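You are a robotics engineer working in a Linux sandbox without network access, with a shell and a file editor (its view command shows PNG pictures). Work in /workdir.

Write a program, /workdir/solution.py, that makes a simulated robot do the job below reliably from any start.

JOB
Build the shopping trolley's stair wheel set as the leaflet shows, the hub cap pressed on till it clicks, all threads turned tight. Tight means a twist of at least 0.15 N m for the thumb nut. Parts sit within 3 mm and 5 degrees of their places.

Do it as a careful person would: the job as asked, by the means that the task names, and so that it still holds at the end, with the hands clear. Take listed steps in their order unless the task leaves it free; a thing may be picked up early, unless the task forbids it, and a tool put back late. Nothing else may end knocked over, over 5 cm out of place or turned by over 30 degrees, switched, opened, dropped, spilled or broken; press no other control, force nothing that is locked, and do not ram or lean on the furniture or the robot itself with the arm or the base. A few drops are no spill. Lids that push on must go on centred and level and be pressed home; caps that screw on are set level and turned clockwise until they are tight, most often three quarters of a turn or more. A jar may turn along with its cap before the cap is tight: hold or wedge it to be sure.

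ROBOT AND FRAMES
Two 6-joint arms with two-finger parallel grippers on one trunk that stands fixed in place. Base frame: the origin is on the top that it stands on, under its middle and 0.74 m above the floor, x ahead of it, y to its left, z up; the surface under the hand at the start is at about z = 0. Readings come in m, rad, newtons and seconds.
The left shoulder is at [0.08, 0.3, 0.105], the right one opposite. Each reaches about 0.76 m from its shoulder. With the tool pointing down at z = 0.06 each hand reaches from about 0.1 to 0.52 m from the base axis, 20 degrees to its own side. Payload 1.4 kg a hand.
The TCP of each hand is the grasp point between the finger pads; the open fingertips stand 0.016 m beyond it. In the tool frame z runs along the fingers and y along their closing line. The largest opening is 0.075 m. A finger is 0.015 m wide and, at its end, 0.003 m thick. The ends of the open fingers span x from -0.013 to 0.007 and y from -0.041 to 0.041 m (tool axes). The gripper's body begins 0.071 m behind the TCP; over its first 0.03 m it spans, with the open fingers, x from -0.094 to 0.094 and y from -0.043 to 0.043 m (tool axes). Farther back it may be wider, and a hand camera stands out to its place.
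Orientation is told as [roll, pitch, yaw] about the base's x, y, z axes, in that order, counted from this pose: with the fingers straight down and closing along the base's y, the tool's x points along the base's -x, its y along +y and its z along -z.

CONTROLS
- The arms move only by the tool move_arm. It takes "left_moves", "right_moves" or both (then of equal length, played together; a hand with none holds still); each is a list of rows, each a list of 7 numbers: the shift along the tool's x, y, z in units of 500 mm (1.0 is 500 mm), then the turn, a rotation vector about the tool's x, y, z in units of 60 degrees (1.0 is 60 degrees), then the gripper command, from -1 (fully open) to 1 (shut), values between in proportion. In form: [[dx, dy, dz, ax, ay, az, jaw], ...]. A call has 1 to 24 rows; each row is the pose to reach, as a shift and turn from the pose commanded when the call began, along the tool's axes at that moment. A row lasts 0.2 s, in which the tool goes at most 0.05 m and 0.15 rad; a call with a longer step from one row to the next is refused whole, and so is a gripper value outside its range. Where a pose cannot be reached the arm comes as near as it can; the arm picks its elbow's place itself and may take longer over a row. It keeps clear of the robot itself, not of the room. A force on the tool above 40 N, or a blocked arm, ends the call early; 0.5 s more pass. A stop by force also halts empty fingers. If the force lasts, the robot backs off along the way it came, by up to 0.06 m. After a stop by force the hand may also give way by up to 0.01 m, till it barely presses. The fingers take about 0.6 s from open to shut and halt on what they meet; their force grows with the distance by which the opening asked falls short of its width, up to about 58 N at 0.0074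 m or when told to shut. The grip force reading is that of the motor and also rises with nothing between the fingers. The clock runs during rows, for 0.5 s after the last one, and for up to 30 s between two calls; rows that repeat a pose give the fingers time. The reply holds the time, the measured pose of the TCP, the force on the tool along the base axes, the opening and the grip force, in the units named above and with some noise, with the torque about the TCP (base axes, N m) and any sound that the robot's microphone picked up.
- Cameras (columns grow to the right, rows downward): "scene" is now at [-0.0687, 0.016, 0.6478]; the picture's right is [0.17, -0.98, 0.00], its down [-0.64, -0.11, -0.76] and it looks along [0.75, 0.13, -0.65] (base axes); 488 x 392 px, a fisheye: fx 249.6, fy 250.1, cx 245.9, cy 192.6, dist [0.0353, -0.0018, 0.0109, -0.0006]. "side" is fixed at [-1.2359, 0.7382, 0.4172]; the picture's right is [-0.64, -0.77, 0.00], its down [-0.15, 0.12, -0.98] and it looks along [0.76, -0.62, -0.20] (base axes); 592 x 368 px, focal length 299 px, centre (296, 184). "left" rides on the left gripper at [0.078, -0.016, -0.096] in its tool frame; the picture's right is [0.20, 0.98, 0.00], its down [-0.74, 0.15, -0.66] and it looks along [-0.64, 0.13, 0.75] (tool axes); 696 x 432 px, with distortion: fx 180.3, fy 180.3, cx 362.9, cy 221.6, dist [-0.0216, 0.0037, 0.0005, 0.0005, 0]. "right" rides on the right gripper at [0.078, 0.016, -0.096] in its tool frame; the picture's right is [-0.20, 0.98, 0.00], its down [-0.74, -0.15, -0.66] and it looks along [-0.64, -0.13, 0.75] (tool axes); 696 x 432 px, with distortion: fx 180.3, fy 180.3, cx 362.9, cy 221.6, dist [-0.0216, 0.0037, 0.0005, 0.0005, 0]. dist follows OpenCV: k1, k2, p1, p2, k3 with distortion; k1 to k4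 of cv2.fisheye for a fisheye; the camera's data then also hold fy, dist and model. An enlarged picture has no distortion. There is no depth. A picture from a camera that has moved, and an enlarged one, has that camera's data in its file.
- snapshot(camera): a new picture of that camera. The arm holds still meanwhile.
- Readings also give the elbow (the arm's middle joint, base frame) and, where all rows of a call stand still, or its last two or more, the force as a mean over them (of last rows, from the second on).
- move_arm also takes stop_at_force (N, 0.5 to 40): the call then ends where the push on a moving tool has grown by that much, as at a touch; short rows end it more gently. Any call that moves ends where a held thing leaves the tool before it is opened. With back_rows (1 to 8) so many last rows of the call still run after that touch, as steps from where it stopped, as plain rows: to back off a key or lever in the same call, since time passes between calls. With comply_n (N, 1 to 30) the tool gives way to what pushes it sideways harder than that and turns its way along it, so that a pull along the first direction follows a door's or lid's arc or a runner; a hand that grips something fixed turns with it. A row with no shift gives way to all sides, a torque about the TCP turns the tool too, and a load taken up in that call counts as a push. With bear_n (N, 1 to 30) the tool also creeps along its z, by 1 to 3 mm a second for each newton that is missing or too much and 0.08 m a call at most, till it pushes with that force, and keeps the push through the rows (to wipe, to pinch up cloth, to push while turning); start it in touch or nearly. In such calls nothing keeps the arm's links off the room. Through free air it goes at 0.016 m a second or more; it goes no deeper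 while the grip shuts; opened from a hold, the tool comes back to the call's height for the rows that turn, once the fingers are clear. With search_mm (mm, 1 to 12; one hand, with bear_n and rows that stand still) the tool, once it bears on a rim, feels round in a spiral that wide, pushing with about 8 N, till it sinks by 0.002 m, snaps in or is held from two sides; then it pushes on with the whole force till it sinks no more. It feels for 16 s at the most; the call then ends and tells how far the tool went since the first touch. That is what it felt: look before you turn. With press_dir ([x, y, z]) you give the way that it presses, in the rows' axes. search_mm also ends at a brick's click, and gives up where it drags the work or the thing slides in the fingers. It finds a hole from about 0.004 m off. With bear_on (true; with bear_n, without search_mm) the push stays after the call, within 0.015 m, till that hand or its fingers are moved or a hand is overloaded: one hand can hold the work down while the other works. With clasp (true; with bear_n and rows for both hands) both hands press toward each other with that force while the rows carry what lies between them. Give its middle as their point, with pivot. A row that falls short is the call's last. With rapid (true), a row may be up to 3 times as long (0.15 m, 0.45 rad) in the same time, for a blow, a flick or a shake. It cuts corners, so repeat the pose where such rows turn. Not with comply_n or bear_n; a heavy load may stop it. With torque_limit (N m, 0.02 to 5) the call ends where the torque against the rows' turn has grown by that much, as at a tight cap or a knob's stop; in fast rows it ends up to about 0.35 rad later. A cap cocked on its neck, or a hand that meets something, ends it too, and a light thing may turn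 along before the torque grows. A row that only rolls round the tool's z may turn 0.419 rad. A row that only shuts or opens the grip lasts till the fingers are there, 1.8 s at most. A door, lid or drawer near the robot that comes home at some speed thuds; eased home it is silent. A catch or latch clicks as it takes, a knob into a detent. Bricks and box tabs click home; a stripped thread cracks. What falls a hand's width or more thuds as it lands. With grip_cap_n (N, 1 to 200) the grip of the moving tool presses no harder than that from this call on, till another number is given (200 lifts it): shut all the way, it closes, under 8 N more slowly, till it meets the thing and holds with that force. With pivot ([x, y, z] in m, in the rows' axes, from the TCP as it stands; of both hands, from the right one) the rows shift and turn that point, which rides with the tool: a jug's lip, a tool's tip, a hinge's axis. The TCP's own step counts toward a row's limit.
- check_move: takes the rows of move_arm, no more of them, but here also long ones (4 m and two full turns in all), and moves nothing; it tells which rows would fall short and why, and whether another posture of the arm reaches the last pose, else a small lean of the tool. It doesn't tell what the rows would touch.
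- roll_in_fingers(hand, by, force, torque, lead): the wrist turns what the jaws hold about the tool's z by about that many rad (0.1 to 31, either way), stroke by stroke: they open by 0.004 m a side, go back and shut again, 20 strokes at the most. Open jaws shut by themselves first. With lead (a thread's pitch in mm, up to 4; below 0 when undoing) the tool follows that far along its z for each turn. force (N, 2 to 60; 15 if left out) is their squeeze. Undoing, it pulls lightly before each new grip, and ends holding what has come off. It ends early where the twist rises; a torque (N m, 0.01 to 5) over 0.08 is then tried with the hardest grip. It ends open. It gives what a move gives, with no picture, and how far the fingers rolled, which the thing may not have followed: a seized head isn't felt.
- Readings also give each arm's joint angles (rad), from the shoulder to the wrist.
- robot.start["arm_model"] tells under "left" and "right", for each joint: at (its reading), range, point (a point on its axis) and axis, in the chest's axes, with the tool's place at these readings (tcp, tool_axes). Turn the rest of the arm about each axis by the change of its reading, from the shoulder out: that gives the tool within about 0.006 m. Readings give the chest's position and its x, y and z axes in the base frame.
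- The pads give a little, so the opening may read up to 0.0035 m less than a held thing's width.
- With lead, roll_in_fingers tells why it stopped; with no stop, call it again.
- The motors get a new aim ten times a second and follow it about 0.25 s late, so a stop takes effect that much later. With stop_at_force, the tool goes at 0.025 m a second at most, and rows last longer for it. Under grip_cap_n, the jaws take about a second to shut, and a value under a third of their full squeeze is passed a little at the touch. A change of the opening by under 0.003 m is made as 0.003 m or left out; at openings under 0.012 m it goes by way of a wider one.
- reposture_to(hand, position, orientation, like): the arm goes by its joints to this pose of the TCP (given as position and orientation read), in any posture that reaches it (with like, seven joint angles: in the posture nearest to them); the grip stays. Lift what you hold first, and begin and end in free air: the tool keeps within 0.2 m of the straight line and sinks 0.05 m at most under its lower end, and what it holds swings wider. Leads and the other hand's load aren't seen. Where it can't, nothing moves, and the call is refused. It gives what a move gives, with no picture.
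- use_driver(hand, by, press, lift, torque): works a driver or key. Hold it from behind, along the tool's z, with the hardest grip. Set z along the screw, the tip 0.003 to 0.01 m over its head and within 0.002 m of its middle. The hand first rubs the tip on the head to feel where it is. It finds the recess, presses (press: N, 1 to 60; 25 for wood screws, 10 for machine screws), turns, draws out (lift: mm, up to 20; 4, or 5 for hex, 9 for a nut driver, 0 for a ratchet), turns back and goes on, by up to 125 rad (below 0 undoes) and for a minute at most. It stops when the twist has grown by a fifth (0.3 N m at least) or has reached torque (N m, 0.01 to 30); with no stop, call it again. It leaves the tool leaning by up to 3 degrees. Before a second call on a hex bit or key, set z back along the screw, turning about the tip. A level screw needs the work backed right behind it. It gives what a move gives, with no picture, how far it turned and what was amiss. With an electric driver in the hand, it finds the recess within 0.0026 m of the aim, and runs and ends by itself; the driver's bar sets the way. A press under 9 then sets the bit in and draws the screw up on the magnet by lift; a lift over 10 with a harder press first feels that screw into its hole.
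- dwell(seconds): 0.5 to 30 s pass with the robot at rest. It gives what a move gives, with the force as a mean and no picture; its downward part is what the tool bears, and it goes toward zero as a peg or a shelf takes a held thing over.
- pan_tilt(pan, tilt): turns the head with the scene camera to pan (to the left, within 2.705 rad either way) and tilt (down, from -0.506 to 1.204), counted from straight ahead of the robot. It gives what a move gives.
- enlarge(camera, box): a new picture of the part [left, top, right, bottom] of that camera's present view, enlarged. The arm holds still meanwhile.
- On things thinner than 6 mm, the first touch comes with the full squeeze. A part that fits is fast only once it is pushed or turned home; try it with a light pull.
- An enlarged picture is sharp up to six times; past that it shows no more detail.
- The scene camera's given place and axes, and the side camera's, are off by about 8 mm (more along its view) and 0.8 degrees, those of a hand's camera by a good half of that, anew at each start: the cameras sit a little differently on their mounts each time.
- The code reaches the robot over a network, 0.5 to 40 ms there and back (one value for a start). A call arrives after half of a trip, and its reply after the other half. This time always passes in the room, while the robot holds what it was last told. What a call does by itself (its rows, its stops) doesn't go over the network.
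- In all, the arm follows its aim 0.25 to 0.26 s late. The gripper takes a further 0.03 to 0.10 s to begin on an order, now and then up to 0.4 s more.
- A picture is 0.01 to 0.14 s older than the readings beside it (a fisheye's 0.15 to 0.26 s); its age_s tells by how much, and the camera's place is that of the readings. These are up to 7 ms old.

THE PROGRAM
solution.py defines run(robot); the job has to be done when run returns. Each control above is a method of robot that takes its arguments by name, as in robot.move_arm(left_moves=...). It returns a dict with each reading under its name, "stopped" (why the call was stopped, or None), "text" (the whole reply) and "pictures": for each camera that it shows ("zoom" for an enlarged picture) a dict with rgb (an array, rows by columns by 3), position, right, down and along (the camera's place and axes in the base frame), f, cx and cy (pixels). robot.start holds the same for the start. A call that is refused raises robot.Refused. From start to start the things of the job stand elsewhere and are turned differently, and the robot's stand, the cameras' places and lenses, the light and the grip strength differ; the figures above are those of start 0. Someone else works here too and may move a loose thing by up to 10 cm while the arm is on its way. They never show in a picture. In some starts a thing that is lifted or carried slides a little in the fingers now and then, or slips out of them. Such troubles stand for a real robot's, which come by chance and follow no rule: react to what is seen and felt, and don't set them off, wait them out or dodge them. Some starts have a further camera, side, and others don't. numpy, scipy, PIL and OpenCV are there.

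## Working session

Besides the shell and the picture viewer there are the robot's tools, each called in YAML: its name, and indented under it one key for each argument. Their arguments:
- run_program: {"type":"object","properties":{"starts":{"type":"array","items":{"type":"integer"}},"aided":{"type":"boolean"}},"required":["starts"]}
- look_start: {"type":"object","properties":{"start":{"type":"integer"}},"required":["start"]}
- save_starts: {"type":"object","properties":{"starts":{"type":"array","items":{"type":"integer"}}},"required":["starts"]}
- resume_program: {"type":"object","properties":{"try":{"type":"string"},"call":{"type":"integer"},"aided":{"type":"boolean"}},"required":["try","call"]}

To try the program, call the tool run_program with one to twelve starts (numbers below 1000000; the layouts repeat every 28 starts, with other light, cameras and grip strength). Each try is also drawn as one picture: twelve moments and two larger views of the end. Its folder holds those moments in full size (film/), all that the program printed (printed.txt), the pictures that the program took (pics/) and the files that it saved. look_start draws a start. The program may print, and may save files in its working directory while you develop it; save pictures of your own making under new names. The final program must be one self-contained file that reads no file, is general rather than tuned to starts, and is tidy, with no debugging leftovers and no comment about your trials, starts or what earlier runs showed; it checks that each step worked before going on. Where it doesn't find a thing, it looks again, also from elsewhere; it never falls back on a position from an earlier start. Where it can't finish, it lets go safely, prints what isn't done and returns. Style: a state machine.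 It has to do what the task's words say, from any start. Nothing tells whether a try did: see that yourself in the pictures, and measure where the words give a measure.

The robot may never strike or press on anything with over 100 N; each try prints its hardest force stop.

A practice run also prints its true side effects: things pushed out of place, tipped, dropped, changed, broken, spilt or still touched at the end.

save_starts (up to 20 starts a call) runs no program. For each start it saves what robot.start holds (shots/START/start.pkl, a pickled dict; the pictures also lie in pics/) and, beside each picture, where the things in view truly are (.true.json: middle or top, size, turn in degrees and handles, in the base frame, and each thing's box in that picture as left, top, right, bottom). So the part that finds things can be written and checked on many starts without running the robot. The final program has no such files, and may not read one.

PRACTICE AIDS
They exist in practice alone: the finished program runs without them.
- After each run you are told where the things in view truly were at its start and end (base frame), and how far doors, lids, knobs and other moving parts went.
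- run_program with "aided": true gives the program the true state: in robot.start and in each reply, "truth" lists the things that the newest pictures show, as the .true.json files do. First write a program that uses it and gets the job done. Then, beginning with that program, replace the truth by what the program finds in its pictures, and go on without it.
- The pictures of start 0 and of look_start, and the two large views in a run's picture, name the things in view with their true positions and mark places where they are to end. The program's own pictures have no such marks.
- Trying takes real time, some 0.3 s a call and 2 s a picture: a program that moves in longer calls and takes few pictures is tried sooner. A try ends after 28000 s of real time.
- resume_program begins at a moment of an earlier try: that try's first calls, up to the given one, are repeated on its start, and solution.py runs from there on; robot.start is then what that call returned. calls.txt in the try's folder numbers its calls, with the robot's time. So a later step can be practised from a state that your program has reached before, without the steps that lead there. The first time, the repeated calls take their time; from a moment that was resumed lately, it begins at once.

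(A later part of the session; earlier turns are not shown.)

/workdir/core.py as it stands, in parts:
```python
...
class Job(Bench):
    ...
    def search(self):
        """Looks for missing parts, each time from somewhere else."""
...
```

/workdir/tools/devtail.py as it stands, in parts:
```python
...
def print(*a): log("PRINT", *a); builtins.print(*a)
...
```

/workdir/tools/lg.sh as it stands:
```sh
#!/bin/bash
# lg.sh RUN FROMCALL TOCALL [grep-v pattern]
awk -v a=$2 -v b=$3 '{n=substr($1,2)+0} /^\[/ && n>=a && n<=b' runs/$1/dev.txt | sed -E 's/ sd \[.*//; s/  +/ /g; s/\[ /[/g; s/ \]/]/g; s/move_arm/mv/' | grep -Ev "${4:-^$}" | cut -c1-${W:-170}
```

run_program:
  starts: [58,73,81,79,57,62,77,66]
  aided: true

```text
start 58: the program ran to its end; ended at 1411 s after 1600 calls; force stops 0; side effects: stair nut1 is still touched; stair nut2 is still touched; picture: runs/025_start58/film.png
truly, at the start (base frame, m): axle plate middle [0.308, 0.09, 0.032], turned -76.0 degrees; spacer tube middle [0.258, -0.225, 0.033], turned -148.0 degrees; brass bush middle [0.177, -0.098, 0.033], turned -148.0 degrees; trolley wheel middle [0.174, 0.236, 0.02], turned -155.0 degrees; brass bush middle [0.203, -0.139, 0.033], turned -148.0 degrees; trolley wheel middle [0.183, 0.403, 0.02], turned -159.0 degrees; brass bush middle [0.229, -0.179, 0.033], turned -148.0 degrees; trolley wheel middle [0.312, 0.375, 0.02], turned 165.0 degrees; outer plate middle [0.371, -0.086, 0.01], turned -87.0 degrees; thumb nut middle [0.319, 0.269, 0.009], turned 148.0 degrees; thumb nut middle [0.304, 0.219, 0.009], turned 165.0 degrees; thumb nut middle [0.376, 0.27, 0.009], turned 176.0 degrees; hub cap middle [0.346, -0.218, 0.008], turned -168.0 degrees; flan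 mould middle [0.35, -0.37, 0.025], turned 180.0 degrees; carrying knob middle [0.43, -0.42, 0.011], turned -180.0 degrees; flan mould middle [0.26, -0.37, 0.025], turned 180.0 degrees
truly, at the end (base frame, m): axle plate middle [0.314, 0.072, 0.032], turned -87.0 degrees; spacer tube middle [0.3, 0.071, 0.028], turned -130.0 degrees; trolley wheel middle [0.359, 0.075, 0.027], turned 148.0 degrees; trolley wheel middle [0.267, 0.122, 0.027], turned 86.0 degrees; trolley wheel middle [0.272, 0.017, 0.027], turned 83.0 degrees; outer plate middle [0.314, 0.072, 0.059], turned -87.0 degrees; thumb nut middle [0.266, 0.122, 0.071], turned 10.0 degrees; thumb nut middle [0.359, 0.075, 0.069], turned 55.0 degrees; thumb nut middle [0.272, 0.018, 0.071], turned 29.0 degrees; hub cap middle [0.346, -0.218, 0.008], turned -168.0 degrees; peg board middle [0.218, -0.164, 0.012], turned -58.0 degrees; leaflet middle [0.592, 0.076, 0.133], turned -79.0 degrees; flan mould middle [0.26, -0.37, 0.025], turned 180.0 degrees; flan mould middle [0.35, -0.37, 0.025], turned 180.0 degrees
In 'enter': the spacer tube does not go on.
In 'enter': the spacer tube does not go on.
In 'enter': the spacer tube does not go on.
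In 'enter': the spacer tube does not go on.
In 'enter': the brass bush does not go on.
In 'enter': the brass bush does not go on.
In 'enter': the brass bush does not go on.
.stroke[1], height - (1.5 if self.pressed else 5))
    ~~~~~~~~~~~~^^^^^^^^^^^^^^^^^^^^^^^^^^^^^^^^^^^^^^^^^^^^^^^^^^^^^^^
  File "solution.py", line 1539, in turn_to
    return arm.play(arm.paced([arm.aim, reads[0]], 6.0) + reads[1:] + 2 * reads[-1:], rapid=True)
           ~~~~~~~~^^^^^^^^^^^^^^^^^^^^^^^^^^^^^^^^^^^^^^^^^^^^^^^^^^^^^^^^^^^^^^^^^^^^^^^^^^^^^^
  File "solution.py", line 827, in play
    reply = self.rig.call("move_arm", **{f"{self.hand}_moves": self.rows_for(part)},
                          **options)
  File "solution.py", line 636, in call
    reply = getattr(self.robot, control)(**arguments)
  File "solution.py", line 1771, in call
    if _D.used > DEV_BUDGET or time.time() - _T0 > 60 * DEV_MINUTES: raise _Spent("dev budget spent")
                                                                     ^^^^^^^^^^^^^^^^^^^^^^^^^^^^^^^^
<run_path>._Spent: dev budget spent

start 73: the program ran to its end; ended at 1243 s after 1015 calls; force stops 0; side effects: none; picture: runs/025_start73/film.png
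truly, at the start (base frame, m): axle plate middle [0.301, -0.203, 0.032], turned -99.0 degrees; spacer tube middle [0.252, -0.531, 0.033], turned -164.0 degrees; brass bush middle [0.21, -0.387, 0.033], turned -164.0 degrees; trolley wheel middle [0.131, -0.061, 0.02], turned -160.0 degrees; brass bush middle [0.223, -0.433, 0.033], turned -164.0 degrees; trolley wheel middle [0.26, 0.077, 0.02], turned 168.0 degrees; brass bush middle [0.237, -0.479, 0.033], turned -164.0 degrees; trolley wheel middle [0.372, 0.045, 0.02], turned 168.0 degrees; outer plate middle [0.376, -0.383, 0.01], turned -81.0 degrees; thumb nut middle [0.43, -0.106, 0.009], turned -170.0 degrees; thumb nut middle [0.285, -0.021, 0.009], turned 178.0 degrees; thumb nut middle [0.317, -0.08, 0.009], turned 157.0 degrees; hub cap middle [0.359, -0.494, 0.008], turned -169.0 degrees; flan mould middle [0.26, -0.67, 0.025], turned 180.0 degrees; flan mould middle [0.26, -0.76, 0.025], turned 180.0 degrees; flan mould middle [0.35, -0.67, 0.025], turned 180.0 degrees
truly, at the end (base frame, m): axle plate middle [0.272, -0.221, 0.032], turned 151.0 degrees; spacer tube middle [0.279, -0.209, 0.028], turned 159.0 degrees; brass bush middle [0.339, -0.208, 0.028], turned 146.0 degrees; trolley wheel middle [0.339, -0.207, 0.028], turned 56.0 degrees; brass bush middle [0.249, -0.157, 0.028], turned 145.0 degrees; trolley wheel middle [0.248, -0.157, 0.027], turned -38.0 degrees; brass bush middle [0.249, -0.26, 0.028], turned 148.0 degrees; trolley wheel middle [0.25, -0.261, 0.027], turned 30.0 degrees; outer plate middle [0.271, -0.222, 0.058], turned 150.0 degrees; thumb nut middle [0.25, -0.26, 0.064], turned 180.0 degrees; thumb nut middle [0.249, -0.156, 0.064], turned 139.0 degrees; thumb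 nut middle [0.339, -0.207, 0.064], turned 143.0 degrees; hub cap middle [0.279, -0.208, 0.065], turned -113.0 degrees; leaflet middle [0.593, -0.159, 0.133], turned -86.0 degrees; peg board middle [0.232, -0.462, 0.012], turned -74.0 degrees

start 81: the program ran to its end; ended at 1413 s after 1172 calls; force stops 1, the hardest at 40 N; side effects: stair outer is still touched; stair cap is still touched; picture: runs/025_start81/film.png
truly, at the start (base frame, m): axle plate middle [0.305, 0.171, 0.032], turned -88.0 degrees; spacer tube middle [0.186, 0.029, 0.033], turned -146.0 degrees; brass bush middle [0.102, 0.153, 0.033], turned -146.0 degrees; trolley wheel middle [0.253, 0.375, 0.02], turned 153.0 degrees; brass bush middle [0.129, 0.113, 0.033], turned -146.0 degrees; trolley wheel middle [0.225, 0.488, 0.02], turned 165.0 degrees; brass bush middle [0.156, 0.074, 0.033], turned -146.0 degrees; trolley wheel middle [0.446, 0.479, 0.02], turned -172.0 degrees; outer plate middle [0.306, 0.016, 0.01], turned -96.0 degrees; thumb nut middle [0.365, 0.35, 0.009], turned 160.0 degrees; thumb nut middle [0.421, 0.21, 0.009], turned 162.0 degrees; thumb nut middle [0.452, 0.304, 0.009], turned 145.0 degrees; hub cap middle [0.432, -0.064, 0.008], turned 157.0 degrees; flan mould middle [0.35, -0.27, 0.025], turned 180.0 degrees; carrying knob middle [0.43, -0.32, 0.011], turned -180.0 degrees; flan mould middle [0.35, -0.36, 0.025], turned 180.0 degrees
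truly, at the end (base frame, m): axle plate middle [0.256, 0.576, 0.032], turned -123.0 degrees; spacer tube middle [0.243, 0.585, 0.028], turned -128.0 degrees; trolley wheel middle [0.293, 0.552, 0.027], turned 91.0 degrees; trolley wheel middle [0.246, 0.645, 0.029], turned 84.0 degrees; trolley wheel middle [0.188, 0.557, 0.027], turned 52.0 degrees; outer plate middle [0.256, 0.576, 0.058], turned -123.0 degrees; thumb nut middle [0.293, 0.551, 0.064], turned -150.0 degrees; thumb nut middle [0.246, 0.644, 0.065], turned -99.0 degrees; thumb nut middle [0.189, 0.557, 0.064], turned 176.0 degrees; hub cap middle [0.243, 0.584, 0.065], turned -103.0 degrees; flan mould middle [0.35, -0.27, 0.025], turned 180.0 degrees; flan mould middle [0.35, -0.36, 0.025], turned 180.0 degrees; flan mould middle [0.26, -0.27, 0.025], turned 180.0 degrees; carrying knob middle [0.43, -0.32, 0.011], turned -180.0 degrees; centre post middle [0.42, -0.405, 0.04], turned 180.0 degrees; flan mould middle [0.26, -0.36, 0.025], turned 180.0 degrees
In 'wind': the nut does not run down its thread.
In 'wind': the left arm stopped short: stopped in row 14 (left hand): the held thing left the tool; the commanded pose is now the measured one.
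In 'push_home': the left arm stopped short: stopped in row 2 (left hand): the force on the tool passed its limit at 40 N (the readings are from after the stop); the commanded pose is now the measured one.
In 'bring': the left hand did not get to its place.
In 'bring': the left hand did not get to its place.
In 'bring': the left hand did not get to its place.
In 'bring': the left hand did not get to its place.
In 'bring': the left hand did not get to its place.
In 'bring': the left hand did not get to its place.
In 'give_up': the left hand did not get to its place.
Not done: one hub cap is not put on.

start 79: the program ran to its end; ended at 1208 s after 1084 calls; force stops 0; side effects: none; picture: runs/025_start79/film.png
truly, at the start (base frame, m): axle plate middle [0.222, 0.309, 0.032], turned -105.0 degrees; spacer tube middle [0.21, 0.021, 0.033], turned -152.0 degrees; brass bush middle [0.14, 0.154, 0.033], turned -152.0 degrees; trolley wheel middle [0.245, 0.456, 0.02], turned 176.0 degrees; brass bush middle [0.163, 0.111, 0.033], turned -152.0 degrees; trolley wheel middle [0.255, 0.631, 0.02], turned 155.0 degrees; brass bush middle [0.185, 0.069, 0.033], turned -152.0 degrees; trolley wheel middle [0.424, 0.555, 0.02], turned -176.0 degrees; outer plate middle [0.384, 0.118, 0.01], turned -70.0 degrees; thumb nut middle [0.412, 0.366, 0.009], turned 178.0 degrees; thumb nut middle [0.353, 0.374, 0.009], turned 154.0 degrees; thumb nut middle [0.477, 0.37, 0.009], turned -151.0 degrees; hub cap middle [0.33, -0.056, 0.008], turned 172.0 degrees; centre post middle [0.42, -0.305, 0.04], turned 180.0 degrees; flan mould middle [0.35, -0.26, 0.025], turned 180.0 degrees; carrying knob middle [0.43, -0.22, 0.011], turned -180.0 degrees
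truly, at the end (base frame, m): axle plate middle [0.254, 0.341, 0.032], turned -88.0 degrees; spacer tube middle [0.239, 0.34, 0.028], turned -86.0 degrees; trolley wheel middle [0.207, 0.391, 0.027], turned 160.0 degrees; trolley wheel middle [0.21, 0.287, 0.029], turned 100.0 degrees; trolley wheel middle [0.299, 0.342, 0.028], turned 66.0 degrees; outer plate middle [0.254, 0.341, 0.059], turned -88.0 degrees; thumb nut middle [0.21, 0.288, 0.071], turned 72.0 degrees; thumb nut middle [0.207, 0.392, 0.068], turned 104.0 degrees; thumb nut middle [0.299, 0.343, 0.069], turned -70.0 degrees; hub cap middle [0.33, -0.056, 0.008], turned 172.0 degrees; centre post middle [0.42, -0.305, 0.04], turned 180.0 degrees; flan mould middle [0.35, -0.26, 0.025], turned 180.0 degrees; flan mould middle [0.26, -0.26, 0.025], turned 180.0 degrees; flan mould middle [0.35, -0.17, 0.025], turned 180.0 degrees; carrying knob middle [0.43, -0.22, 0.011], turned -180.0 degrees; leaflet middle [0.629, 0.236, 0.133], turned -93.0 degrees
In 'push_home': the left arm stopped short: reach.
In 'approach': the outer plate is no longer where it was.
In 'bring': the thumb nut does not lie in the fingers as it should.
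In 'wind': the nut is not in the fingers.
In 'arrange': the axle plate is not to be seen.
In 'wind': a nut has come off.
In 'verify': the left hand did not get to its place.
In 'search': the left hand did not get to its place.
In 'verify': the left hand did not get to its place.
In 'search': the left hand did not get to its place.
Not done: one thumb nut is not put on.
Not done: one hub cap is not put on.
Not done: one thumb nut is not tight.
Not done: one thumb nut is not tight.

start 57: the program ran to its end; ended at 716 s after 657 calls; force stops 0; side effects: none; picture: runs/025_start57/film.png
truly, at the start (base frame, m): axle plate middle [0.242, 0.314, 0.032], turned -98.0 degrees; spacer tube middle [0.13, -0.002, 0.033], turned 162.0 degrees; brass bush middle [0.175, 0.141, 0.033], turned 162.0 degrees; trolley wheel middle [0.164, 0.472, 0.02], turned 146.0 degrees; brass bush middle [0.161, 0.095, 0.033], turned 162.0 degrees; trolley wheel middle [0.277, 0.491, 0.02], turned -177.0 degrees; brass bush middle [0.146, 0.049, 0.033], turned 162.0 degrees; trolley wheel middle [0.291, 0.599, 0.02], turned 167.0 degrees; outer plate middle [0.316, 0.123, 0.01], turned -82.0 degrees; thumb nut middle [0.359, 0.464, 0.009], turned 173.0 degrees; thumb nut middle [0.351, 0.328, 0.009], turned -150.0 degrees; thumb nut middle [0.332, 0.419, 0.009], turned -167.0 degrees; hub cap middle [0.475, 0.034, 0.008], turned -172.0 degrees; centre post middle [0.42, -0.305, 0.04], turned 180.0 degrees; flan mould middle [0.35, -0.26, 0.025], turned 180.0 degrees; carrying knob middle [0.43, -0.22, 0.011], turned -180.0 degrees
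truly, at the end (base frame, m): axle plate middle [0.247, 0.316, 0.032], turned -84.0 degrees; spacer tube middle [0.232, 0.314, 0.028], turned -116.0 degrees; brass bush middle [0.196, 0.363, 0.028], turned -103.0 degrees; trolley wheel middle [0.196, 0.362, 0.028], turned 129.0 degrees; brass bush middle [0.208, 0.259, 0.028], turned -135.0 degrees; trolley wheel middle [0.207, 0.259, 0.028], turned 145.0 degrees; brass bush middle [0.292, 0.321, 0.028], turned -122.0 degrees; trolley wheel middle [0.291, 0.322, 0.027], turned 121.0 degrees; outer plate middle [0.248, 0.315, 0.059], turned -84.0 degrees; thumb nut middle [0.359, 0.464, 0.009], turned 173.0 degrees; thumb nut middle [0.108, 0.429, 0.009], turned 93.0 degrees; thumb nut middle [0.332, 0.419, 0.009], turned -167.0 degrees; hub cap middle [0.475, 0.034, 0.008], turned -172.0 degrees; centre post middle [0.42, -0.305, 0.04], turned 180.0 degrees; flan mould middle [0.35, -0.26, 0.025], turned 180.0 degrees; leaflet middle [0.578, 0.299, 0.133], turned -97.0 degrees
In 'inspect': the thumb nut did not stay on.
In 'verify': the left arm stopped short: reach.
In 'verify': the left arm stopped short: reach.
In 'verify': the left arm stopped short: reach.
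In 'verify': the left arm stopped short: reach.
In 'verify': the left arm stopped short: reach.
In 'verify': the left arm stopped short: reach.
In 'finish': the left hand did not get to its place.
Not done: one thumb nut is not put on.
Not done: one thumb nut is not put on.
Not done: one thumb nut is not put on.
Not done: one hub cap is not put on.

start 62: the program ran to its end; ended at 1222 s after 1042 calls; force stops 1, the hardest at 43 N; side effects: none; picture: runs/025_start62/film.png
truly, at the start (base frame, m): axle plate middle [0.343, 0.195, 0.032], turned -97.0 degrees; spacer tube middle [0.103, 0.005, 0.033], turned 169.0 degrees; brass bush middle [0.131, 0.153, 0.033], turned 169.0 degrees; trolley wheel middle [0.168, 0.383, 0.02], turned -179.0 degrees; brass bush middle [0.122, 0.106, 0.033], turned 169.0 degrees; trolley wheel middle [0.125, 0.496, 0.02], turned 160.0 degrees; brass bush middle [0.113, 0.059, 0.033], turned 169.0 degrees; trolley wheel middle [0.316, 0.521, 0.02], turned -152.0 degrees; outer plate middle [0.262, 0.007, 0.01], turned -103.0 degrees; thumb nut middle [0.316, 0.388, 0.009], turned -159.0 degrees; thumb nut middle [0.26, 0.348, 0.009], turned -151.0 degrees; thumb nut middle [0.409, 0.316, 0.009], turned 164.0 degrees; hub cap middle [0.436, 0.018, 0.008], turned 170.0 degrees; flan mould middle [0.35, -0.27, 0.025], turned 180.0 degrees; carrying knob middle [0.43, -0.32, 0.011], turned -180.0 degrees; flan mould middle [0.35, -0.36, 0.025], turned 180.0 degrees
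truly, at the end (base frame, m): axle plate middle [0.326, 0.178, 0.032], turned 143.0 degrees; spacer tube middle [0.335, 0.19, 0.028], turned 109.0 degrees; trolley wheel middle [0.395, 0.183, 0.027], turned -2.0 degrees; trolley wheel middle [0.313, 0.246, 0.027], turned -62.0 degrees; trolley wheel middle [0.299, 0.142, 0.028], turned 29.0 degrees; outer plate middle [0.326, 0.178, 0.058], turned 142.0 degrees; thumb nut middle [0.312, 0.246, 0.064], turned 121.0 degrees; thumb nut middle [0.395, 0.183, 0.064], turned 165.0 degrees; thumb nut middle [0.299, 0.143, 0.064], turned 122.0 degrees; hub cap middle [0.336, 0.19, 0.065], turned -175.0 degrees; flan mould middle [0.35, -0.27, 0.025], turned 180.0 degrees; flan mould middle [0.35, -0.36, 0.025], turned 180.0 degrees; leaflet middle [0.589, 0.332, 0.133], turned -98.0 degrees; flan mould middle [0.26, -0.27, 0.025], turned 180.0 degrees; carrying knob middle [0.43, -0.32, 0.011], turned -180.0 degrees; centre post middle [0.42, -0.405, 0.04], turned 180.0 degrees
In 'push_home': the left arm stopped short: stopped in row 2 (left hand): the force on the tool passed its limit at 43 N (the readings are from after the stop); the commanded pose is now the measured one.

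start 77: the program ran to its end; ended at 1240 s after 1031 calls; force stops 0; side effects: stair cap is still touched; picture: runs/025_start77/film.png
truly, at the start (base frame, m): axle plate middle [0.23, 0.189, 0.032], turned -69.0 degrees; spacer tube middle [0.11, -0.098, 0.033], turned 146.0 degrees; brass bush middle [0.193, 0.027, 0.033], turned 146.0 degrees; trolley wheel middle [0.242, 0.374, 0.02], turned -163.0 degrees; brass bush middle [0.167, -0.013, 0.033], turned 146.0 degrees; trolley wheel middle [0.242, 0.507, 0.02], turned 170.0 degrees; brass bush middle [0.14, -0.053, 0.033], turned 146.0 degrees; trolley wheel middle [0.357, 0.497, 0.02], turned 166.0 degrees; outer plate middle [0.403, 0.016, 0.01], turned -81.0 degrees; thumb nut middle [0.444, 0.258, 0.009], turned 163.0 degrees; thumb nut middle [0.321, 0.359, 0.009], turned 176.0 degrees; thumb nut middle [0.395, 0.275, 0.009], turned -165.0 degrees; hub cap middle [0.433, -0.119, 0.008], turned 145.0 degrees; flan mould middle [0.35, -0.27, 0.025], turned 180.0 degrees; carrying knob middle [0.43, -0.32, 0.011], turned -180.0 degrees; flan mould middle [0.35, -0.36, 0.025], turned 180.0 degrees
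truly, at the end (base frame, m): axle plate middle [0.224, 0.171, 0.032], turned 152.0 degrees; spacer tube middle [0.231, 0.184, 0.028], turned 88.0 degrees; trolley wheel middle [0.203, 0.132, 0.027], turned 41.0 degrees; trolley wheel middle [0.292, 0.187, 0.029], turned -3.0 degrees; trolley wheel middle [0.2, 0.235, 0.027], turned -21.0 degrees; outer plate middle [0.225, 0.171, 0.058], turned 153.0 degrees; thumb nut middle [0.199, 0.235, 0.064], turned 116.0 degrees; thumb nut middle [0.203, 0.131, 0.064], turned 131.0 degrees; thumb nut middle [0.291, 0.187, 0.065], turned -167.0 degrees; hub cap middle [0.429, -0.117, 0.039], turned 145.0 degrees; flan mould middle [0.35, -0.27, 0.025], turned 180.0 degrees; carrying knob middle [0.43, -0.32, 0.011], turned -180.0 degrees; flan mould middle [0.26, -0.27, 0.025], turned 180.0 degrees; flan mould middle [0.35, -0.36, 0.025], turned 180.0 degrees; peg board middle [0.15, -0.038, 0.012], turned -124.0 degrees; centre post middle [0.42, -0.405, 0.04], turned 180.0 degrees
In 'approach': the outer plate is no longer where it was.
In 'bring': there is no room to put the hub cap on.
 job.run(job.survey)
                           ~~~~~~~^^^^^^^^^^^^
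  File "solution.py", line 1256, in run
    state = self.step(state)
  File "solution.py", line 1827, in _dev_step
    return _step(self, state)
  File "solution.py", line 1270, in step
    return state()
  File "solution.py", line 1717, in recover
    off, height = self.foot()
                  ~~~~~~~~~^^
  File "solution.py", line 1120, in foot
    lack = inv(self.on_axis(0) @ self.held) @ self.arm.tool @ self.held
               ~~~~~~~~~~~~^^^
  File "solution.py", line 1159, in on_axis
    return self.seat_pose(self.held, self.yaw, height)
           ~~~~~~~~~~~~~~^^^^^^^^^^^^^^^^^^^^^^^^^^^^^
  File "solution.py", line 1153, in seat_pose
    lack = yaw - heading(-(upright @ inv(held))[:, 0])
           ~~~~^~~~~~~~~~~~~~~~~~~~~~~~~~~~~~~~~~~~~~~
TypeError: unsupported operand type(s) for -: 'NoneType' and 'float'

start 66: the program ran to its end; ended at 1246 s after 1019 calls; force stops 0; side effects: none; picture: runs/025_start66/film.png
truly, at the start (base frame, m): axle plate middle [0.245, 0.335, 0.032], turned -82.0 degrees; spacer tube middle [0.135, 0.028, 0.033], turned -168.0 degrees; brass bush middle [0.105, 0.175, 0.033], turned -168.0 degrees; trolley wheel middle [0.164, 0.486, 0.02], turned 173.0 degrees; brass bush middle [0.115, 0.128, 0.033], turned -168.0 degrees; trolley wheel middle [0.187, 0.619, 0.02], turned 162.0 degrees; brass bush middle [0.124, 0.081, 0.033], turned -168.0 degrees; trolley wheel middle [0.363, 0.597, 0.02], turned 177.0 degrees; outer plate middle [0.261, 0.163, 0.01], turned -73.0 degrees; thumb nut middle [0.321, 0.513, 0.009], turned 175.0 degrees; thumb nut middle [0.367, 0.379, 0.009], turned 162.0 degrees; thumb nut middle [0.347, 0.327, 0.009], turned -152.0 degrees; hub cap middle [0.287, -0.029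, 0.008], turned 168.0 degrees; centre post middle [0.42, -0.305, 0.04], turned 180.0 degrees; flan mould middle [0.35, -0.26, 0.025], turned 180.0 degrees; carrying knob middle [0.43, -0.22, 0.011], turned -180.0 degrees
truly, at the end (base frame, m): axle plate middle [0.232, 0.321, 0.032], turned 154.0 degrees; spacer tube middle [0.239, 0.334, 0.028], turned 149.0 degrees; trolley wheel middle [0.212, 0.281, 0.027], turned -8.0 degrees; trolley wheel middle [0.298, 0.339, 0.027], turned -3.0 degrees; trolley wheel middle [0.206, 0.385, 0.027], turned -36.0 degrees; outer plate middle [0.232, 0.321, 0.058], turned 153.0 degrees; thumb nut middle [0.205, 0.384, 0.064], turned 102.0 degrees; thumb nut middle [0.299, 0.338, 0.064], turned 157.0 degrees; thumb nut middle [0.212, 0.28, 0.064], turned -170.0 degrees; hub cap middle [0.239, 0.335, 0.065], turned -125.0 degrees; centre post middle [0.42, -0.305, 0.04], turned 180.0 degrees; flan mould middle [0.35, -0.26, 0.025], turned 180.0 degrees; leaflet middle [0.588, 0.28, 0.133], turned -99.0 degrees; flan mould middle [0.26, -0.26, 0.025], turned 180.0 degrees; flan mould middle [0.35, -0.17, 0.025], turned 180.0 degrees; carrying knob middle [0.43, -0.22, 0.011], turned -180.0 degrees
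```

```bash
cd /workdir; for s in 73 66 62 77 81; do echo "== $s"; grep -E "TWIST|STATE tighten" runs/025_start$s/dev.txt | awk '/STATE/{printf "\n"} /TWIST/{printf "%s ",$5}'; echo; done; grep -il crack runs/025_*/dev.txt
```

```text
== 73

0.00 -0.03 -0.01 0.02 -0.03 0.02 0.03 -0.03 -0.01 0.00 0.02 0.01 -0.01 0.01 0.17 0.28 0.30 
0.03 0.03 -0.02 0.03 -0.02 0.04 0.02 -0.01 0.03 0.05 0.01 0.04 0.00 0.03 0.12 0.20 0.26 
0.01 -0.04 0.01 0.02 0.00 0.04 -0.01 0.02 0.00 0.01 0.05 0.00 -0.07 0.03 0.02 0.02 0.00 0.04 0.05 0.01 0.03 0.02 0.10 0.27 0.33 
== 66

0.01 0.08 0.02 -0.02 0.00 -0.03 0.04 -0.03 0.01 0.04 0.03 0.05 0.01 -0.04 0.03 -0.03 0.02 0.02 0.04 0.02 0.01 0.01 0.00 0.04 -0.03 0.04 0.08 0.26 0.32 
-0.02 0.04 0.06 0.04 0.03 0.02 0.04 0.06 -0.03 0.03 -0.01 0.01 0.04 0.00 0.03 0.07 0.22 0.31 
0.18 0.29 
== 62

0.26 0.30 
0.04 0.01 0.05 0.06 0.03 -0.02 -0.05 0.01 0.02 0.00 0.01 0.05 0.03 0.00 0.01 0.08 0.20 0.24 0.26 0.44 
0.28 0.34 
== 77

-0.04 0.00 -0.02 0.03 0.03 -0.01 0.03 -0.02 0.00 0.02 -0.01 0.03 -0.01 0.03 0.25 0.32 
0.01 0.01 0.04 0.03 0.07 0.03 0.07 0.21 0.28 0.35 
0.02 -0.01 0.05 0.04 0.06 0.03 -0.03 0.04 0.21 0.26 0.33 
== 81

0.02 0.01 0.05 0.01 -0.01 -0.02 0.03 0.03 0.07 0.01 0.00 0.02 0.02 0.04 0.04 0.18 0.25 0.21 0.23 0.23 0.37 
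0.03 0.03 0.01 0.04 0.05 0.03 0.04 0.03 0.05 0.07 0.04 0.00 0.05 0.03 0.07 0.22 0.29 
0.38 
```

```bash
cd /workdir && for s in 66 62 81; do echo "== $s"; N=$(grep "STATE enter hub cap" runs/025_start$s/dev.txt | head -1 | sed -E 's/^\[([0-9]+).*/\1/'); W=210 tools/lg.sh 025_start$s $N $((N+24)) "fit " | awk '/foot/{f=$0; next} {if(f&&/mv/){sub(/^\[[^]]*\] /,"",f); printf "%s || ", f}; f=""; sub(/^\[/,""); print}' | cut -c1-230 | head -32; done
```

```text
== 66
998 1221s] held [0.96 -0.03 17.99 -84.12 -159.06 0.02] bias -0.5
998 1221s] STATE enter hub cap
foot [0.39 0.56 69.91 0.02 -0.01 -0.04] push 0.7 || 999 1223s] mv 2 [239. 335. 87.1] F [-0.5, -0.5, 0.9] M [0.0, -0.01, 0.0] w 32.8 29.9 
foot [0.19 0.28 68.12 0.02 -0.01 -0.04] push 0.9 || 1000 1224s] mv 2 [239.4 335.1 83.8] F [0.6, -0.2, 0.4] M [0.02, 0.03, -0.02] w 32.8 30.1 
1000 1224s] STATE push_home hub cap
foot [0.4 -0.02 64.83 0.07 0.03 -0.04] push 0.4 || 1001 1225s] mv 3 [239. 334.9 76.6] F [-0.4, 0.0, 2.3] M [0.02, -0.05, 0.0] w 32.8 31.1 
foot [0.04 0.28 57.64 0.07 0.02 -0.04] push 2.3 || 1002 1226s] mv 2 [239.1 334.8 76.4] F [1.7, 0.2, 6.5] M [0.0, 0.0, 0.01] w 32.8 30.5 
foot [-0.01 0.13 57.45 0.02 -0.01 -0.04] push 6.5 || 1003 1227s] mv 2 [239.1 334.8 76.1] F [0.7, 1.0, 10.0] M [-0.02, 0.0, -0.01] w 32.8 30.3 
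foot [0.01 0.06 57.15 -0.23 -0.05 -0.04] push 10.0 || 1004 1228s] mv 2 [239.2 335. 75.8] F [1.1, -0.2, 11.9] M [0.02, -0.02, -0.01] w 32.8 30.2 
foot [0.23 0.03 56.85 -0.23 -0.05 -0.04] push 11.9 || 1005 1229s] mv 2 [239.2 334.6 75.5] F [1.8, 1.9, 16.2] M [0.01, 0.0, -0.03] w 32.8 30.2 
foot [-0.06 -0.23 56.56 -0.55 -0.29 -0.04] push 16.2 || 1006 1230s] mv 2 [239.3 334.9 74.2] F [1.3, 0.3, 19.5] M [0.03, 0.03, -0.02] w 32.8 29.7 
foot [0.24 -0.13 55.27 -0.39 -0.31 0.14] push 19.5 || 1007 1230s] mv 2 [239.4 334.7 71.6] F [-0.5, -0.1, 20.1] M [-0.03, -0.03, -0.05] w 32.9 31.1 heard: snap
foot [0.1 -0.31 52.67 -0.39 -0.31 0.14] push 20.1 || 1008 1231s] mv 2 [239.8 334.5 71.3] F [0.7, 1.0, 24.3] M [-0.04, -0.11, 0.03] w 32.9 30.9 
foot [-0.05 -0.65 52.37 -0.14 0.02 0.08] push 24.3 || 1009 1232s] mv 2 [237.9 334.5 69.5] F [1.2, 0.2, 26.4] M [-0.03, -0.1, 0.06] w 32.9 30.8 
foot [-0.92 1.23 50.55 0.28 0.33 0.13] push 26.4 || 1010 1233s] mv 2 [237.6 334.8 68.6] F [1.1, 0.7, 28.5] M [-0.03, -0.08, 0.07] w 32.9 30.8 
foot [-0.82 1.68 49.64 0.51 0.5 0.25] push 28.5 || 1011 1234s] mv 2 [237.7 334.6 68.1] F [0.6, 0.9, 32.9] M [-0.15, 0.0, -0.04] w 32.9 30.5 
foot [-0.86 1.36 49.16 0.05 0.16 0.02] push 32.9 || 1012 1235s] mv 2 [237.6 334.5 68.1] F [0.0, 1.2, 35.4] M [-0.18, -0.05, 0.03] w 32.9 30.8 
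foot [-0.98 1.42 49.16 0.05 0.15 -0.04] push 35.4 || 1013 1237s] mv 8 [239.2 335.5 72.2] F [-3.8, -1.9, 3.2] M [0.16, -0.12, 0.01] w 32.9 31.0 
1014 1238s] mv 2 [239.1 335.5 72.4] F [-0.5, -1.0, -0.9] M [0.09, 0.01, 0.02] w 32.9 30.5 
1014 1238s] STATE release hub cap
foot [0.69 0.29 53.47 -0.4 -0.31 0.19] push -0.9 || 1015 1239s] mv 1 [239.1 335.6 72.5] F [-0.8, -0.9, -0.5] M [0.0, 0.01, 0.03] w 45.9 0.1 
1016 1241s] mv 5 [238.7 335.8 101.2] F [-0.3, -0.4, -0.6] M [0.0, 0.0, 0.02] w 45.9 0.1 
1016 1241s] STATE inspect hub cap
1017 1241s] SITS hub cap [0.14 -0.04 0.4 -0.02 -0.03 0.] T(0,-0,0.6|z56 y-35)
1017 1241s] STATE choose hub cap
1017 1241s] STATE finish 
1018 1242s] mv 2 [382.2 -310.8 320.7] F [0.1, -0.3, -0.7] M [0.02, 0.0, -0.01] w 75.0 0.2 
1019 1246s] mv 16 [381.1 301.5 334.1] F [-0.6, 1.0, -0.5] M [-0.01, 0.05, -0.01] w 45.9 0.1 
1019 1246s] cpu 136.542544432 real 2436.6147468090057 calls 1019
== 62
1015 1191s] held [1.02 -0.05 16.64 74.74 -163.29 -0.93] bias -0.2
1015 1191s] STATE enter hub cap
foot [0.55 0.28 70.33 -0.01 -0.08 0.42] push 0.6 || 1016 1192s] mv 2 [336.3 191.9 83.4] F [2.9, -1.1, 0.9] M [0.05, 0.06, -0.06] w 33.1 27.3 stops so far: 1, the hardest at 43 N
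foot [0.33 1.17 66.92 0.03 0.12 0.3] push 0.9 || 1017 1193s] mv 2 [336.5 190.5 82.3] F [-0.3, 0.5, 1.1] M [0.04, 0.05, -0.05] w 33.1 26.7 stops so far: 1, the hardest at 43 N
foot [0.16 -0.24 65.82 -0.01 0.08 0.13] push 1.1 || 1018 1194s] mv 2 [336.2 191.2 77.9] F [0.1, 0.0, 0.4] M [-0.01, 0.02, 0.03] w 33.1 26.9 stops so far: 1, the hardest at 43 N
1018 1194s] STATE push_home hub cap
foot [0.08 0.53 61.44 -0.16 -0.11 -0.22] push 0.4 || 1019 1195s] mv 2 [336.5 190.9 75.] F [-0.3, 0.3, 1.4] M [0.03, -0.03, -0.01] w 33.1 27.0 stops so far: 1, the hardest at 43 N
foot [0.24 0.19 58.5 -0. 0.07 -0.27] push 1.4 || 1020 1196s] mv 2 [336.3 190.5 73.2] F [1.3, 0.6, 4.0] M [0.08, 0.0, -0.03] w 33.1 27.5 stops so far: 1, the hardest at 43 N
foot [-0.07 -0.14 56.72 -0.09 0.14 -0.28] push 4.0 || 1021 1197s] mv 2 [336. 190. 73.] F [-0.3, 0.6, 4.8] M [0.06, 0.09, -0.04] w 33.1 27.3 stops so far: 1, the hardest at 43 N
foot [-0.3 -0.66 56.65 -0.51 -0.56 0.11] push 4.8 || 1022 1198s] mv 2 [336. 190. 72.5] F [0.1, 1.1, 6.8] M [0.05, 0.07, -0.02] w 33.1 26.8 stops so far: 1, the hardest at 43 N
foot [-0.36 -0.66 56.12 -0.47 -0.43 -0.01] push 6.8 || 1023 1198s] mv 2 [336.2 190.1 72.3] F [-2.2, 0.8, 8.9] M [0.06, 0.05, 0.02] w 33.1 27.1 stops so far: 1, the hardest at 43 N
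foot [-0.14 -0.61 55.92 -0.47 -0.43 0.05] push 8.9 || 1024 1200s] mv 2 [336.3 190.1 72.1] F [-2.3, 0.5, 11.8] M [0.04, -0.03, 0.01] w 33.1 26.9 stops so far: 1, the hardest at 43 N
foot [-0.09 -0.62 55.69 -0.44 -0.23 -0.] push 11.8 || 1025 1200s] mv 2 [336.3 190.4 71.4] F [-0.9, 2.0, 13.2] M [0.02, 0.02, 0.04] w 33.1 27.4 heard: snap | stops so far: 1, the hardest at 43 N
foot [-0.05 -0.23 54.93 -0.08 -0.01 -0.1] push 13.2 || 1026 1201s] mv 2 [336.3 190.3 71.3] F [-0.6, 2.0, 15.8] M [0.13, 0.08, 0.0] w 33.1 27.4 stops so far: 1, the hardest at 43 N
foot [-0.09 -0.36 54.84 -0.29 0.01 -0.05] push 15.8 || 1027 1202s] mv 2 [336.4 190.3 71.1] F [0.0, 1.9, 18.8] M [0.17, -0.04, 0.03] w 33.1 27.3 stops so far: 1, the hardest at 43 N
foot [0.01 -0.38 54.65 -0.29 0.02 -0.05] push 18.8 || 1028 1203s] mv 2 [336.5 190.1 70.6] F [-0.8, 3.5, 19.4] M [0.08, 0.03, 0.0] w 33.1 26.9 stops so far: 1, the hardest at 43 N
foot [0.16 -0.64 54.22 -0.47 -0.44 -0.12] push 19.4 || 1029 1204s] mv 2 [336.4 189.7 69.3] F [-1.4, 3.8, 21.7] M [0.05, -0.01, 0.01] w 33.1 27.7 stops so far: 1, the hardest at 43 N
foot [-0.09 -1.03 52.91 -0.57 -0.2 -0.01] push 21.7 || 1030 1205s] mv 2 [336.3 189.7 68.9] F [-2.0, 4.4, 24.6] M [0.08, -0.07, 0.0] w 33.1 27.4 stops so far: 1, the hardest at 43 N
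foot [-0.2 -1.01 52.51 -0.53 -0.16 -0.01] push 24.6 || 1031 1206s] mv 2 [336.1 190. 68.] F [-1.6, 3.5, 25.5] M [0.2, 0.01, -0.06] w 33.1 26.9 stops so far: 1, the hardest at 43 N
foot [-0.36 -0.62 51.58 -0.5 0.05 0.11] push 25.5 || 1032 1207s] mv 2 [335. 190.4 65.6] F [-1.3, 3.7, 27.5] M [0.12, -0.02, 0.07] w 33.1 27.3 stops so far: 1, the hardest at 43 N
foot [-1.42 0.1 49.12 -0.27 0.38 0.01] push 27.5 || 1033 1208s] mv 2 [334.1 190.6 64.9] F [-1.2, 4.0, 29.6] M [0.24, 0.25, -0.01] w 33.1 27.7 stops so far: 1, the hardest at 43 N
foot [-2.26 0.54 48.42 -0.19 0.47 0.01] push 29.6 || 1034 1209s] mv 2 [334.3 190.5 64.7] F [-0.8, 5.2, 33.6] M [0.11, 0.18, 0.05] w 33.1 27.6 stops so far: 1, the hardest at 43 N
foot [-2.1 0.39 48.22 -0.19 0.47 0.01] push 33.6 || 1035 1210s] mv 2 [334.3 190.6 64.6] F [-2.4, 4.0, 35.8] M [0.25, 0.16, 0.08] w 33.1 27.7 stops so far: 1, the hardest at 43 N
foot [-2.06 0.5 48.11 -0.19 0.47 0.01] push 35.8 || 1036 1212s] mv 10 [336.2 190.5 70.6] F [0.6, -0.9, 3.7] M [0.21, 0.27, -0.01] w 33.1 27.7 stops so far: 1, the hardest at 43 N
1037 1213s] mv 2 [336.3 190.7 70.9] F [1.0, -0.4, 1.3] M [0.19, 0.16, -0.07] w 33.1 27.2 stops so far: 1, the hardest at 43 N
1037 1213s] STATE release hub cap
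foot [0.12 -0.13 54.59 -1.09 -0.28 0.15] push 1.3 || 1038 1214s] mv 1 [337.7 190.4 71.1] F [-0.4, 0.8, -0.1] M [-0.02, -0.02, -0.02] w 46.1 0.1 stops so far: 1, the hardest at 43 N
1039 1216s] mv 5 [336.9 190.7 97.8] F [-0.1, -0.5, -0.8] M [-0.01, -0.05, 0.01] w 46.1 0.0 stops so far: 1, the hardest at 43 N
1039 1216s] STATE inspect hub cap
== 81
1118 1347s] SLID 0.15885036364825922 [-1.11 0.71 1.49 -0.98 -1.06 0.01]
1118 1347s] held [3.29 0.44 21.55 -60.67 -149.15 10.4] bias 2.0
1118 1347s] STATE enter hub cap
foot [-0.36 0.3 69.9 1.23 1.53 -0.35] push 1.1 || 1119 1349s] mv 2 [307.9 166.3 87.8] F [2.1, -1.5, 0.6] M [0.01, 0.01, 0.03] w 33.1 29.6 
foot [-0.54 0.71 66.09 0.78 0.93 -0.26] push 0.6 || 1120 1350s] mv 2 [308.4 166.6 86.8] F [1.0, -0.8, 1.4] M [0.01, 0.07, 0.01] w 33.1 28.5 
foot [0.31 0.72 65.2 0.25 0.09 -0.02] push 1.4 || 1121 1351s] mv 2 [308.4 166.1 86.7] F [2.2, 0.2, 3.1] M [-0.03, 0.09, -0.04] w 33.1 29.1 
foot [0.18 0.24 65.1 0.25 0.09 -0.02] push 3.1 || 1122 1352s] mv 2 [308.6 165.6 86.6] F [0.7, -0.5, 3.4] M [0.02, 0.08, -0.03] w 33.1 29.9 
foot [0.25 -0.35 65.01 0.13 0.04 -0.15] push 3.4 || 1123 1353s] mv 2 [308.9 166.2 86.1] F [-0.2, 0.4, 4.4] M [0.0, 0.07, 0.02] w 33.1 29.0 
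1123 1353s] STATE push_home hub cap
foot [0.96 -0.03 64.65 -0.51 -0.69 0.09] push 4.4 || 1124 1354s] mv 3 [308.9 165.2 85.7] F [-1.8, 1.6, 9.4] M [-0.01, 0.05, -0.05] w 33.1 29.5 
foot [0.79 -1.13 64.3 -0.87 -1.06 -0.14] push 9.4 || 1125 1355s] mv 3 [309.8 164. 74.2] F [-0.1, -0.8, 5.5] M [0.16, 0.08, 0.03] w 33.1 29.6 heard: snap
foot [0.99 -2.29 52.71 -0.53 -0.02 -0.08] push 5.5 || 1126 1356s] mv 2 [309.7 163.7 74.] F [-0.8, 0.7, 10.3] M [0.0, 0.18, -0.06] w 33.1 29.1 
foot [0.88 -2.52 52.52 -0.42 -0.21 -0.06] push 10.3 || 1127 1357s] mv 2 [309.6 163.5 73.7] F [-0.3, -0.3, 14.9] M [-0.01, 0.19, -0.03] w 33.1 28.9 
foot [0.83 -2.81 52.28 -0.82 -0.54 -0.03] push 14.9 || 1128 1358s] mv 2 [309.9 164.5 73.6] F [-1.9, 0.7, 15.3] M [0.04, 0.12, 0.03] w 33.1 29.1 
foot [1.44 -1.93 52.19 -0.86 -0.66 0.16] push 15.3 || 1129 1359s] mv 2 [309.9 164.4 73.4] F [-4.7, 2.3, 17.5] M [-0.02, -0.06, 0.02] w 33.1 29.5 
foot [1.38 -2. 51.98 -0.78 -0.58 0.05] push 17.5 || 1130 1360s] mv 2 [309.9 164.5 73.3] F [-3.4, 3.1, 20.8] M [-0.14, -0.04, 0.0] w 33.1 28.6 
foot [1.37 -1.89 51.87 -0.74 -0.46 0.03] push 20.8 || 1131 1360s] mv 2 [309.5 164.7 70.8] F [-5.4, 1.9, 20.4] M [-0.09, 0.02, 0.05] w 33.1 29.5 
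foot [0.98 -1.5 49.33 -0.5 -0.29 0.05] push 20.4 || 1132 1361s] mv 2 [309.2 164.2 70.4] F [-4.1, 3.0, 23.9] M [-0.1, 0.12, 0.01] w 33.1 29.5 
foot [0.61 -1.97 48.97 -0.74 -0.46 0.03] push 23.9 || 1133 1362s] mv 2 [309.6 164.7 70.1] F [-6.5, 3.1, 25.9] M [-0.08, -0.04, 0.08] w 33.1 29.4 
foot [1.13 -1.6 48.67 -0.74 -0.46 0.03] push 25.9 || 1134 1363s] mv 2 [309.1 163.5 69.5] F [-7.3, 4.7, 27.0] M [-0.16, -0.08, -0.06] w 33.1 29.4 
foot [0.34 -2.49 48.03 -0.39 -0.56 -0.02] push 27.0 || 1135 1364s] mv 2 [309.8 164.4 69.] F [-8.0, 4.7, 30.0] M [-0.2, -0.11, -0.01] w 32.9 29.2 
foot [1.27 -1.8 47.53 -0.39 -0.56 0.09] push 30.0 || 1136 1365s] mv 2 [308.8 164.8 66.8] F [-9.0, 5.2, 31.4] M [-0.25, -0.08, 0.05] w 33.1 29.3 
foot [0.28 -1.02 45.27 -0.03 -0.19 0.09] push 31.4 || 1137 1366s] mv 2 [308.5 165. 66.4] F [-7.5, 3.2, 32.9] M [-0.23, 0.03, -0.03] w 33.1 29.4 
foot [0.02 -0.74 44.87 -0.03 -0.12 0.13] push 32.9 || 1138 1367s] mv 2 [309.6 163.5 72.6] F [-1.5, 0.2, 1.7] M [-0.04, -0.07, -0.01] w 32.9 29.3 stopped in row 2 (left hand): the force on the tool passed its limit at 40 N (the rea
1138 1367s] PRINT In 'push_home': the left arm stopped short: stopped in row 2 (left hand): the force on the tool passed its limit at 40 N (the readings are from after the stop); the commanded pose is now the 
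1138 1367s] STATE recover hub cap
1139 1368s] mv 2 [309.9 163.6 72.7] F [-1.5, 1.2, 3.4] M [-0.04, -0.06, -0.01] w 32.9 29.4 stops so far: 1, the hardest at 40 N
1140 1369s] mv 2 [309.9 163.6 72.7] F [-1.7, 0.9, 4.0] M [-0.04, -0.08, -0.01] w 32.9 29.1 stops so far: 1, the hardest at 40 N
foot [1.23 -2.8 51.3 -0.9 -0.78 0.12] push 4.0 || 1141 1371s] mv 10 [302.5 168.7 111.7] F [-1.7, 1.2, -5.5] M [-0.02, 0.0, 0.01] w 32.9 28.9 stops so far: 1, the hardest at 40 N
1141 1371s] STATE bring hub cap
```

```bash
cd /workdir && cat > /tmp/w1.py <<'E'
import re,sys
for run in sys.argv[1:]:
    print('==',run); out=''; state=''; last=None
    for l in open(f'/workdir/runs/{run}/dev.txt'):
        m=re.search(r'STATE (\w+)',l)
        if m:
            state=m[1]
            if state in('reach_nut','tighten','hold','recover','catch_thread'): out+=('\n' if state in('reach_nut','catch_thread') else '')+f'<{state[:5]}{l.split()[0][1:]}> '
        if 'SITS thumb' in l:
            v=re.search(r'\[([^\]]*)\] T\((.*?)\|z(\d+)',l[l.index('SITS'):]); 
            if v: out+='%.1f '%float(v[1].split()[2])
        if 'rapid' in l and state=='wind':
            w=float(re.search(r' w ([\d.]+)',l)[1]); M=eval(re.search(r'M (\[.*?\])',l)[1])
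            if w<30 and abs(M[2])>0.1: out+='(%.2f) '%M[2]
        if 'PRINT' in l: out+='!'+l.split('PRINT')[1][:50].strip()+'! '
    print(out)
E
python3 /tmp/w1.py 025_start66 025_start62 025_start81 025_start73 | cut -c1-330
```

```text
== 025_start66

<catch514> 5.5 
<catch557> 5.8 
<catch608> 5.5 <hold615> 
<reach633> 7.7 5.0 4.6 4.0 3.5 3.0 2.4 1.9 1.4 <tight692> 0.7 0.1 -0.6 -0.0 
<reach742> 6.3 6.0 5.7 5.2 4.6 4.0 3.4 2.7 1.9 1.4 <tight806> 1.1 0.2 0.3 <hold859> 
<reach876> 5.9 6.2 6.3 6.2 5.5 4.8 4.0 (0.11) 3.4 2.8 2.1 1.4 0.8 <tight957> -0.7 
== 025_start62
!In 'push_home': the left arm stopped short: stopp! <recov345> 
<catch505> 7.3 
<reach510> 6.1 
<catch567> 6.9 
<reach572> 6.4 
<catch635> 6.5 <hold642> 
<reach659> 5.9 6.4 6.3 5.8 5.2 4.5 4.0 3.4 2.9 2.3 1.7 (0.11) 1.1 <tight739> -0.1 
<reach749> 5.1 5.5 5.3 4.8 4.3 3.6 3.1 2.5 1.9 1.2 <tight818> 0.4 0.1 -1.1 <hold873> 
<reach889> 6.6 6.5 6.3 6.1 5.4 4.8 4.1 3.5 3.1 2.6 1.9 1.5 (0.37) 1.1 <tight975> -0.2 
== 025_start81

<catch522> 6.4 
<catch568> 5.7 
<catch614> 6.1 <hold635> 
<reach653> 7.7 5.2 5.1 4.7 4.4 3.6 2.9 2.4 1.5 0.7 <tight719> 0.3 -0.1 -0.5 
<reach758> 5.7 5.5 5.2 4.9 4.5 4.0 2.7 2.4 2.0 0.8 <tight826> 0.5 -0.1 -0.7 <hold882> 
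<reach898> 5.9 5.8 5.8 6.0 6.1 !In 'wind': the nut does not run down its thread.! <recov937> <hold947> 
<reach963> 5.3 5.4 5.3 4.8 4.3 3.7 3.0 1.7 !In 'wind': the left arm stopped short: stopped in! <recov1026> <hold1036> 
<reach1053> 0.6 <tight1068> -0.5 !In 'push_home': the left arm stopped short: stopp! <recov1138> !In 'bring': the left hand did not get to its plac! <recov1143> !In 'bring': the left hand did not get to its plac! <recov1148> !In 'bring': the left hand did not get to its plac! <recov1153> !In 'bring': the left hand did not get to
== 025_start73

<catch498> 4.4 
<catch544> 5.4 
<catch591> 6.5 <hold598> 
<reach615> 7.3 6.1 5.3 4.7 4.1 3.5 3.0 2.3 1.7 1.1 <tight683> 0.6 -0.1 -0.3 
<reach714> 6.7 6.2 5.7 5.0 4.5 3.9 3.2 2.6 2.0 1.4 <tight779> 0.7 -0.1 -0.0 <hold831> 
<reach847> 6.5 5.1 4.6 4.0 3.6 2.9 2.2 1.6 0.9 <tight903> 0.7 0.1 -0.3 0.1 
```

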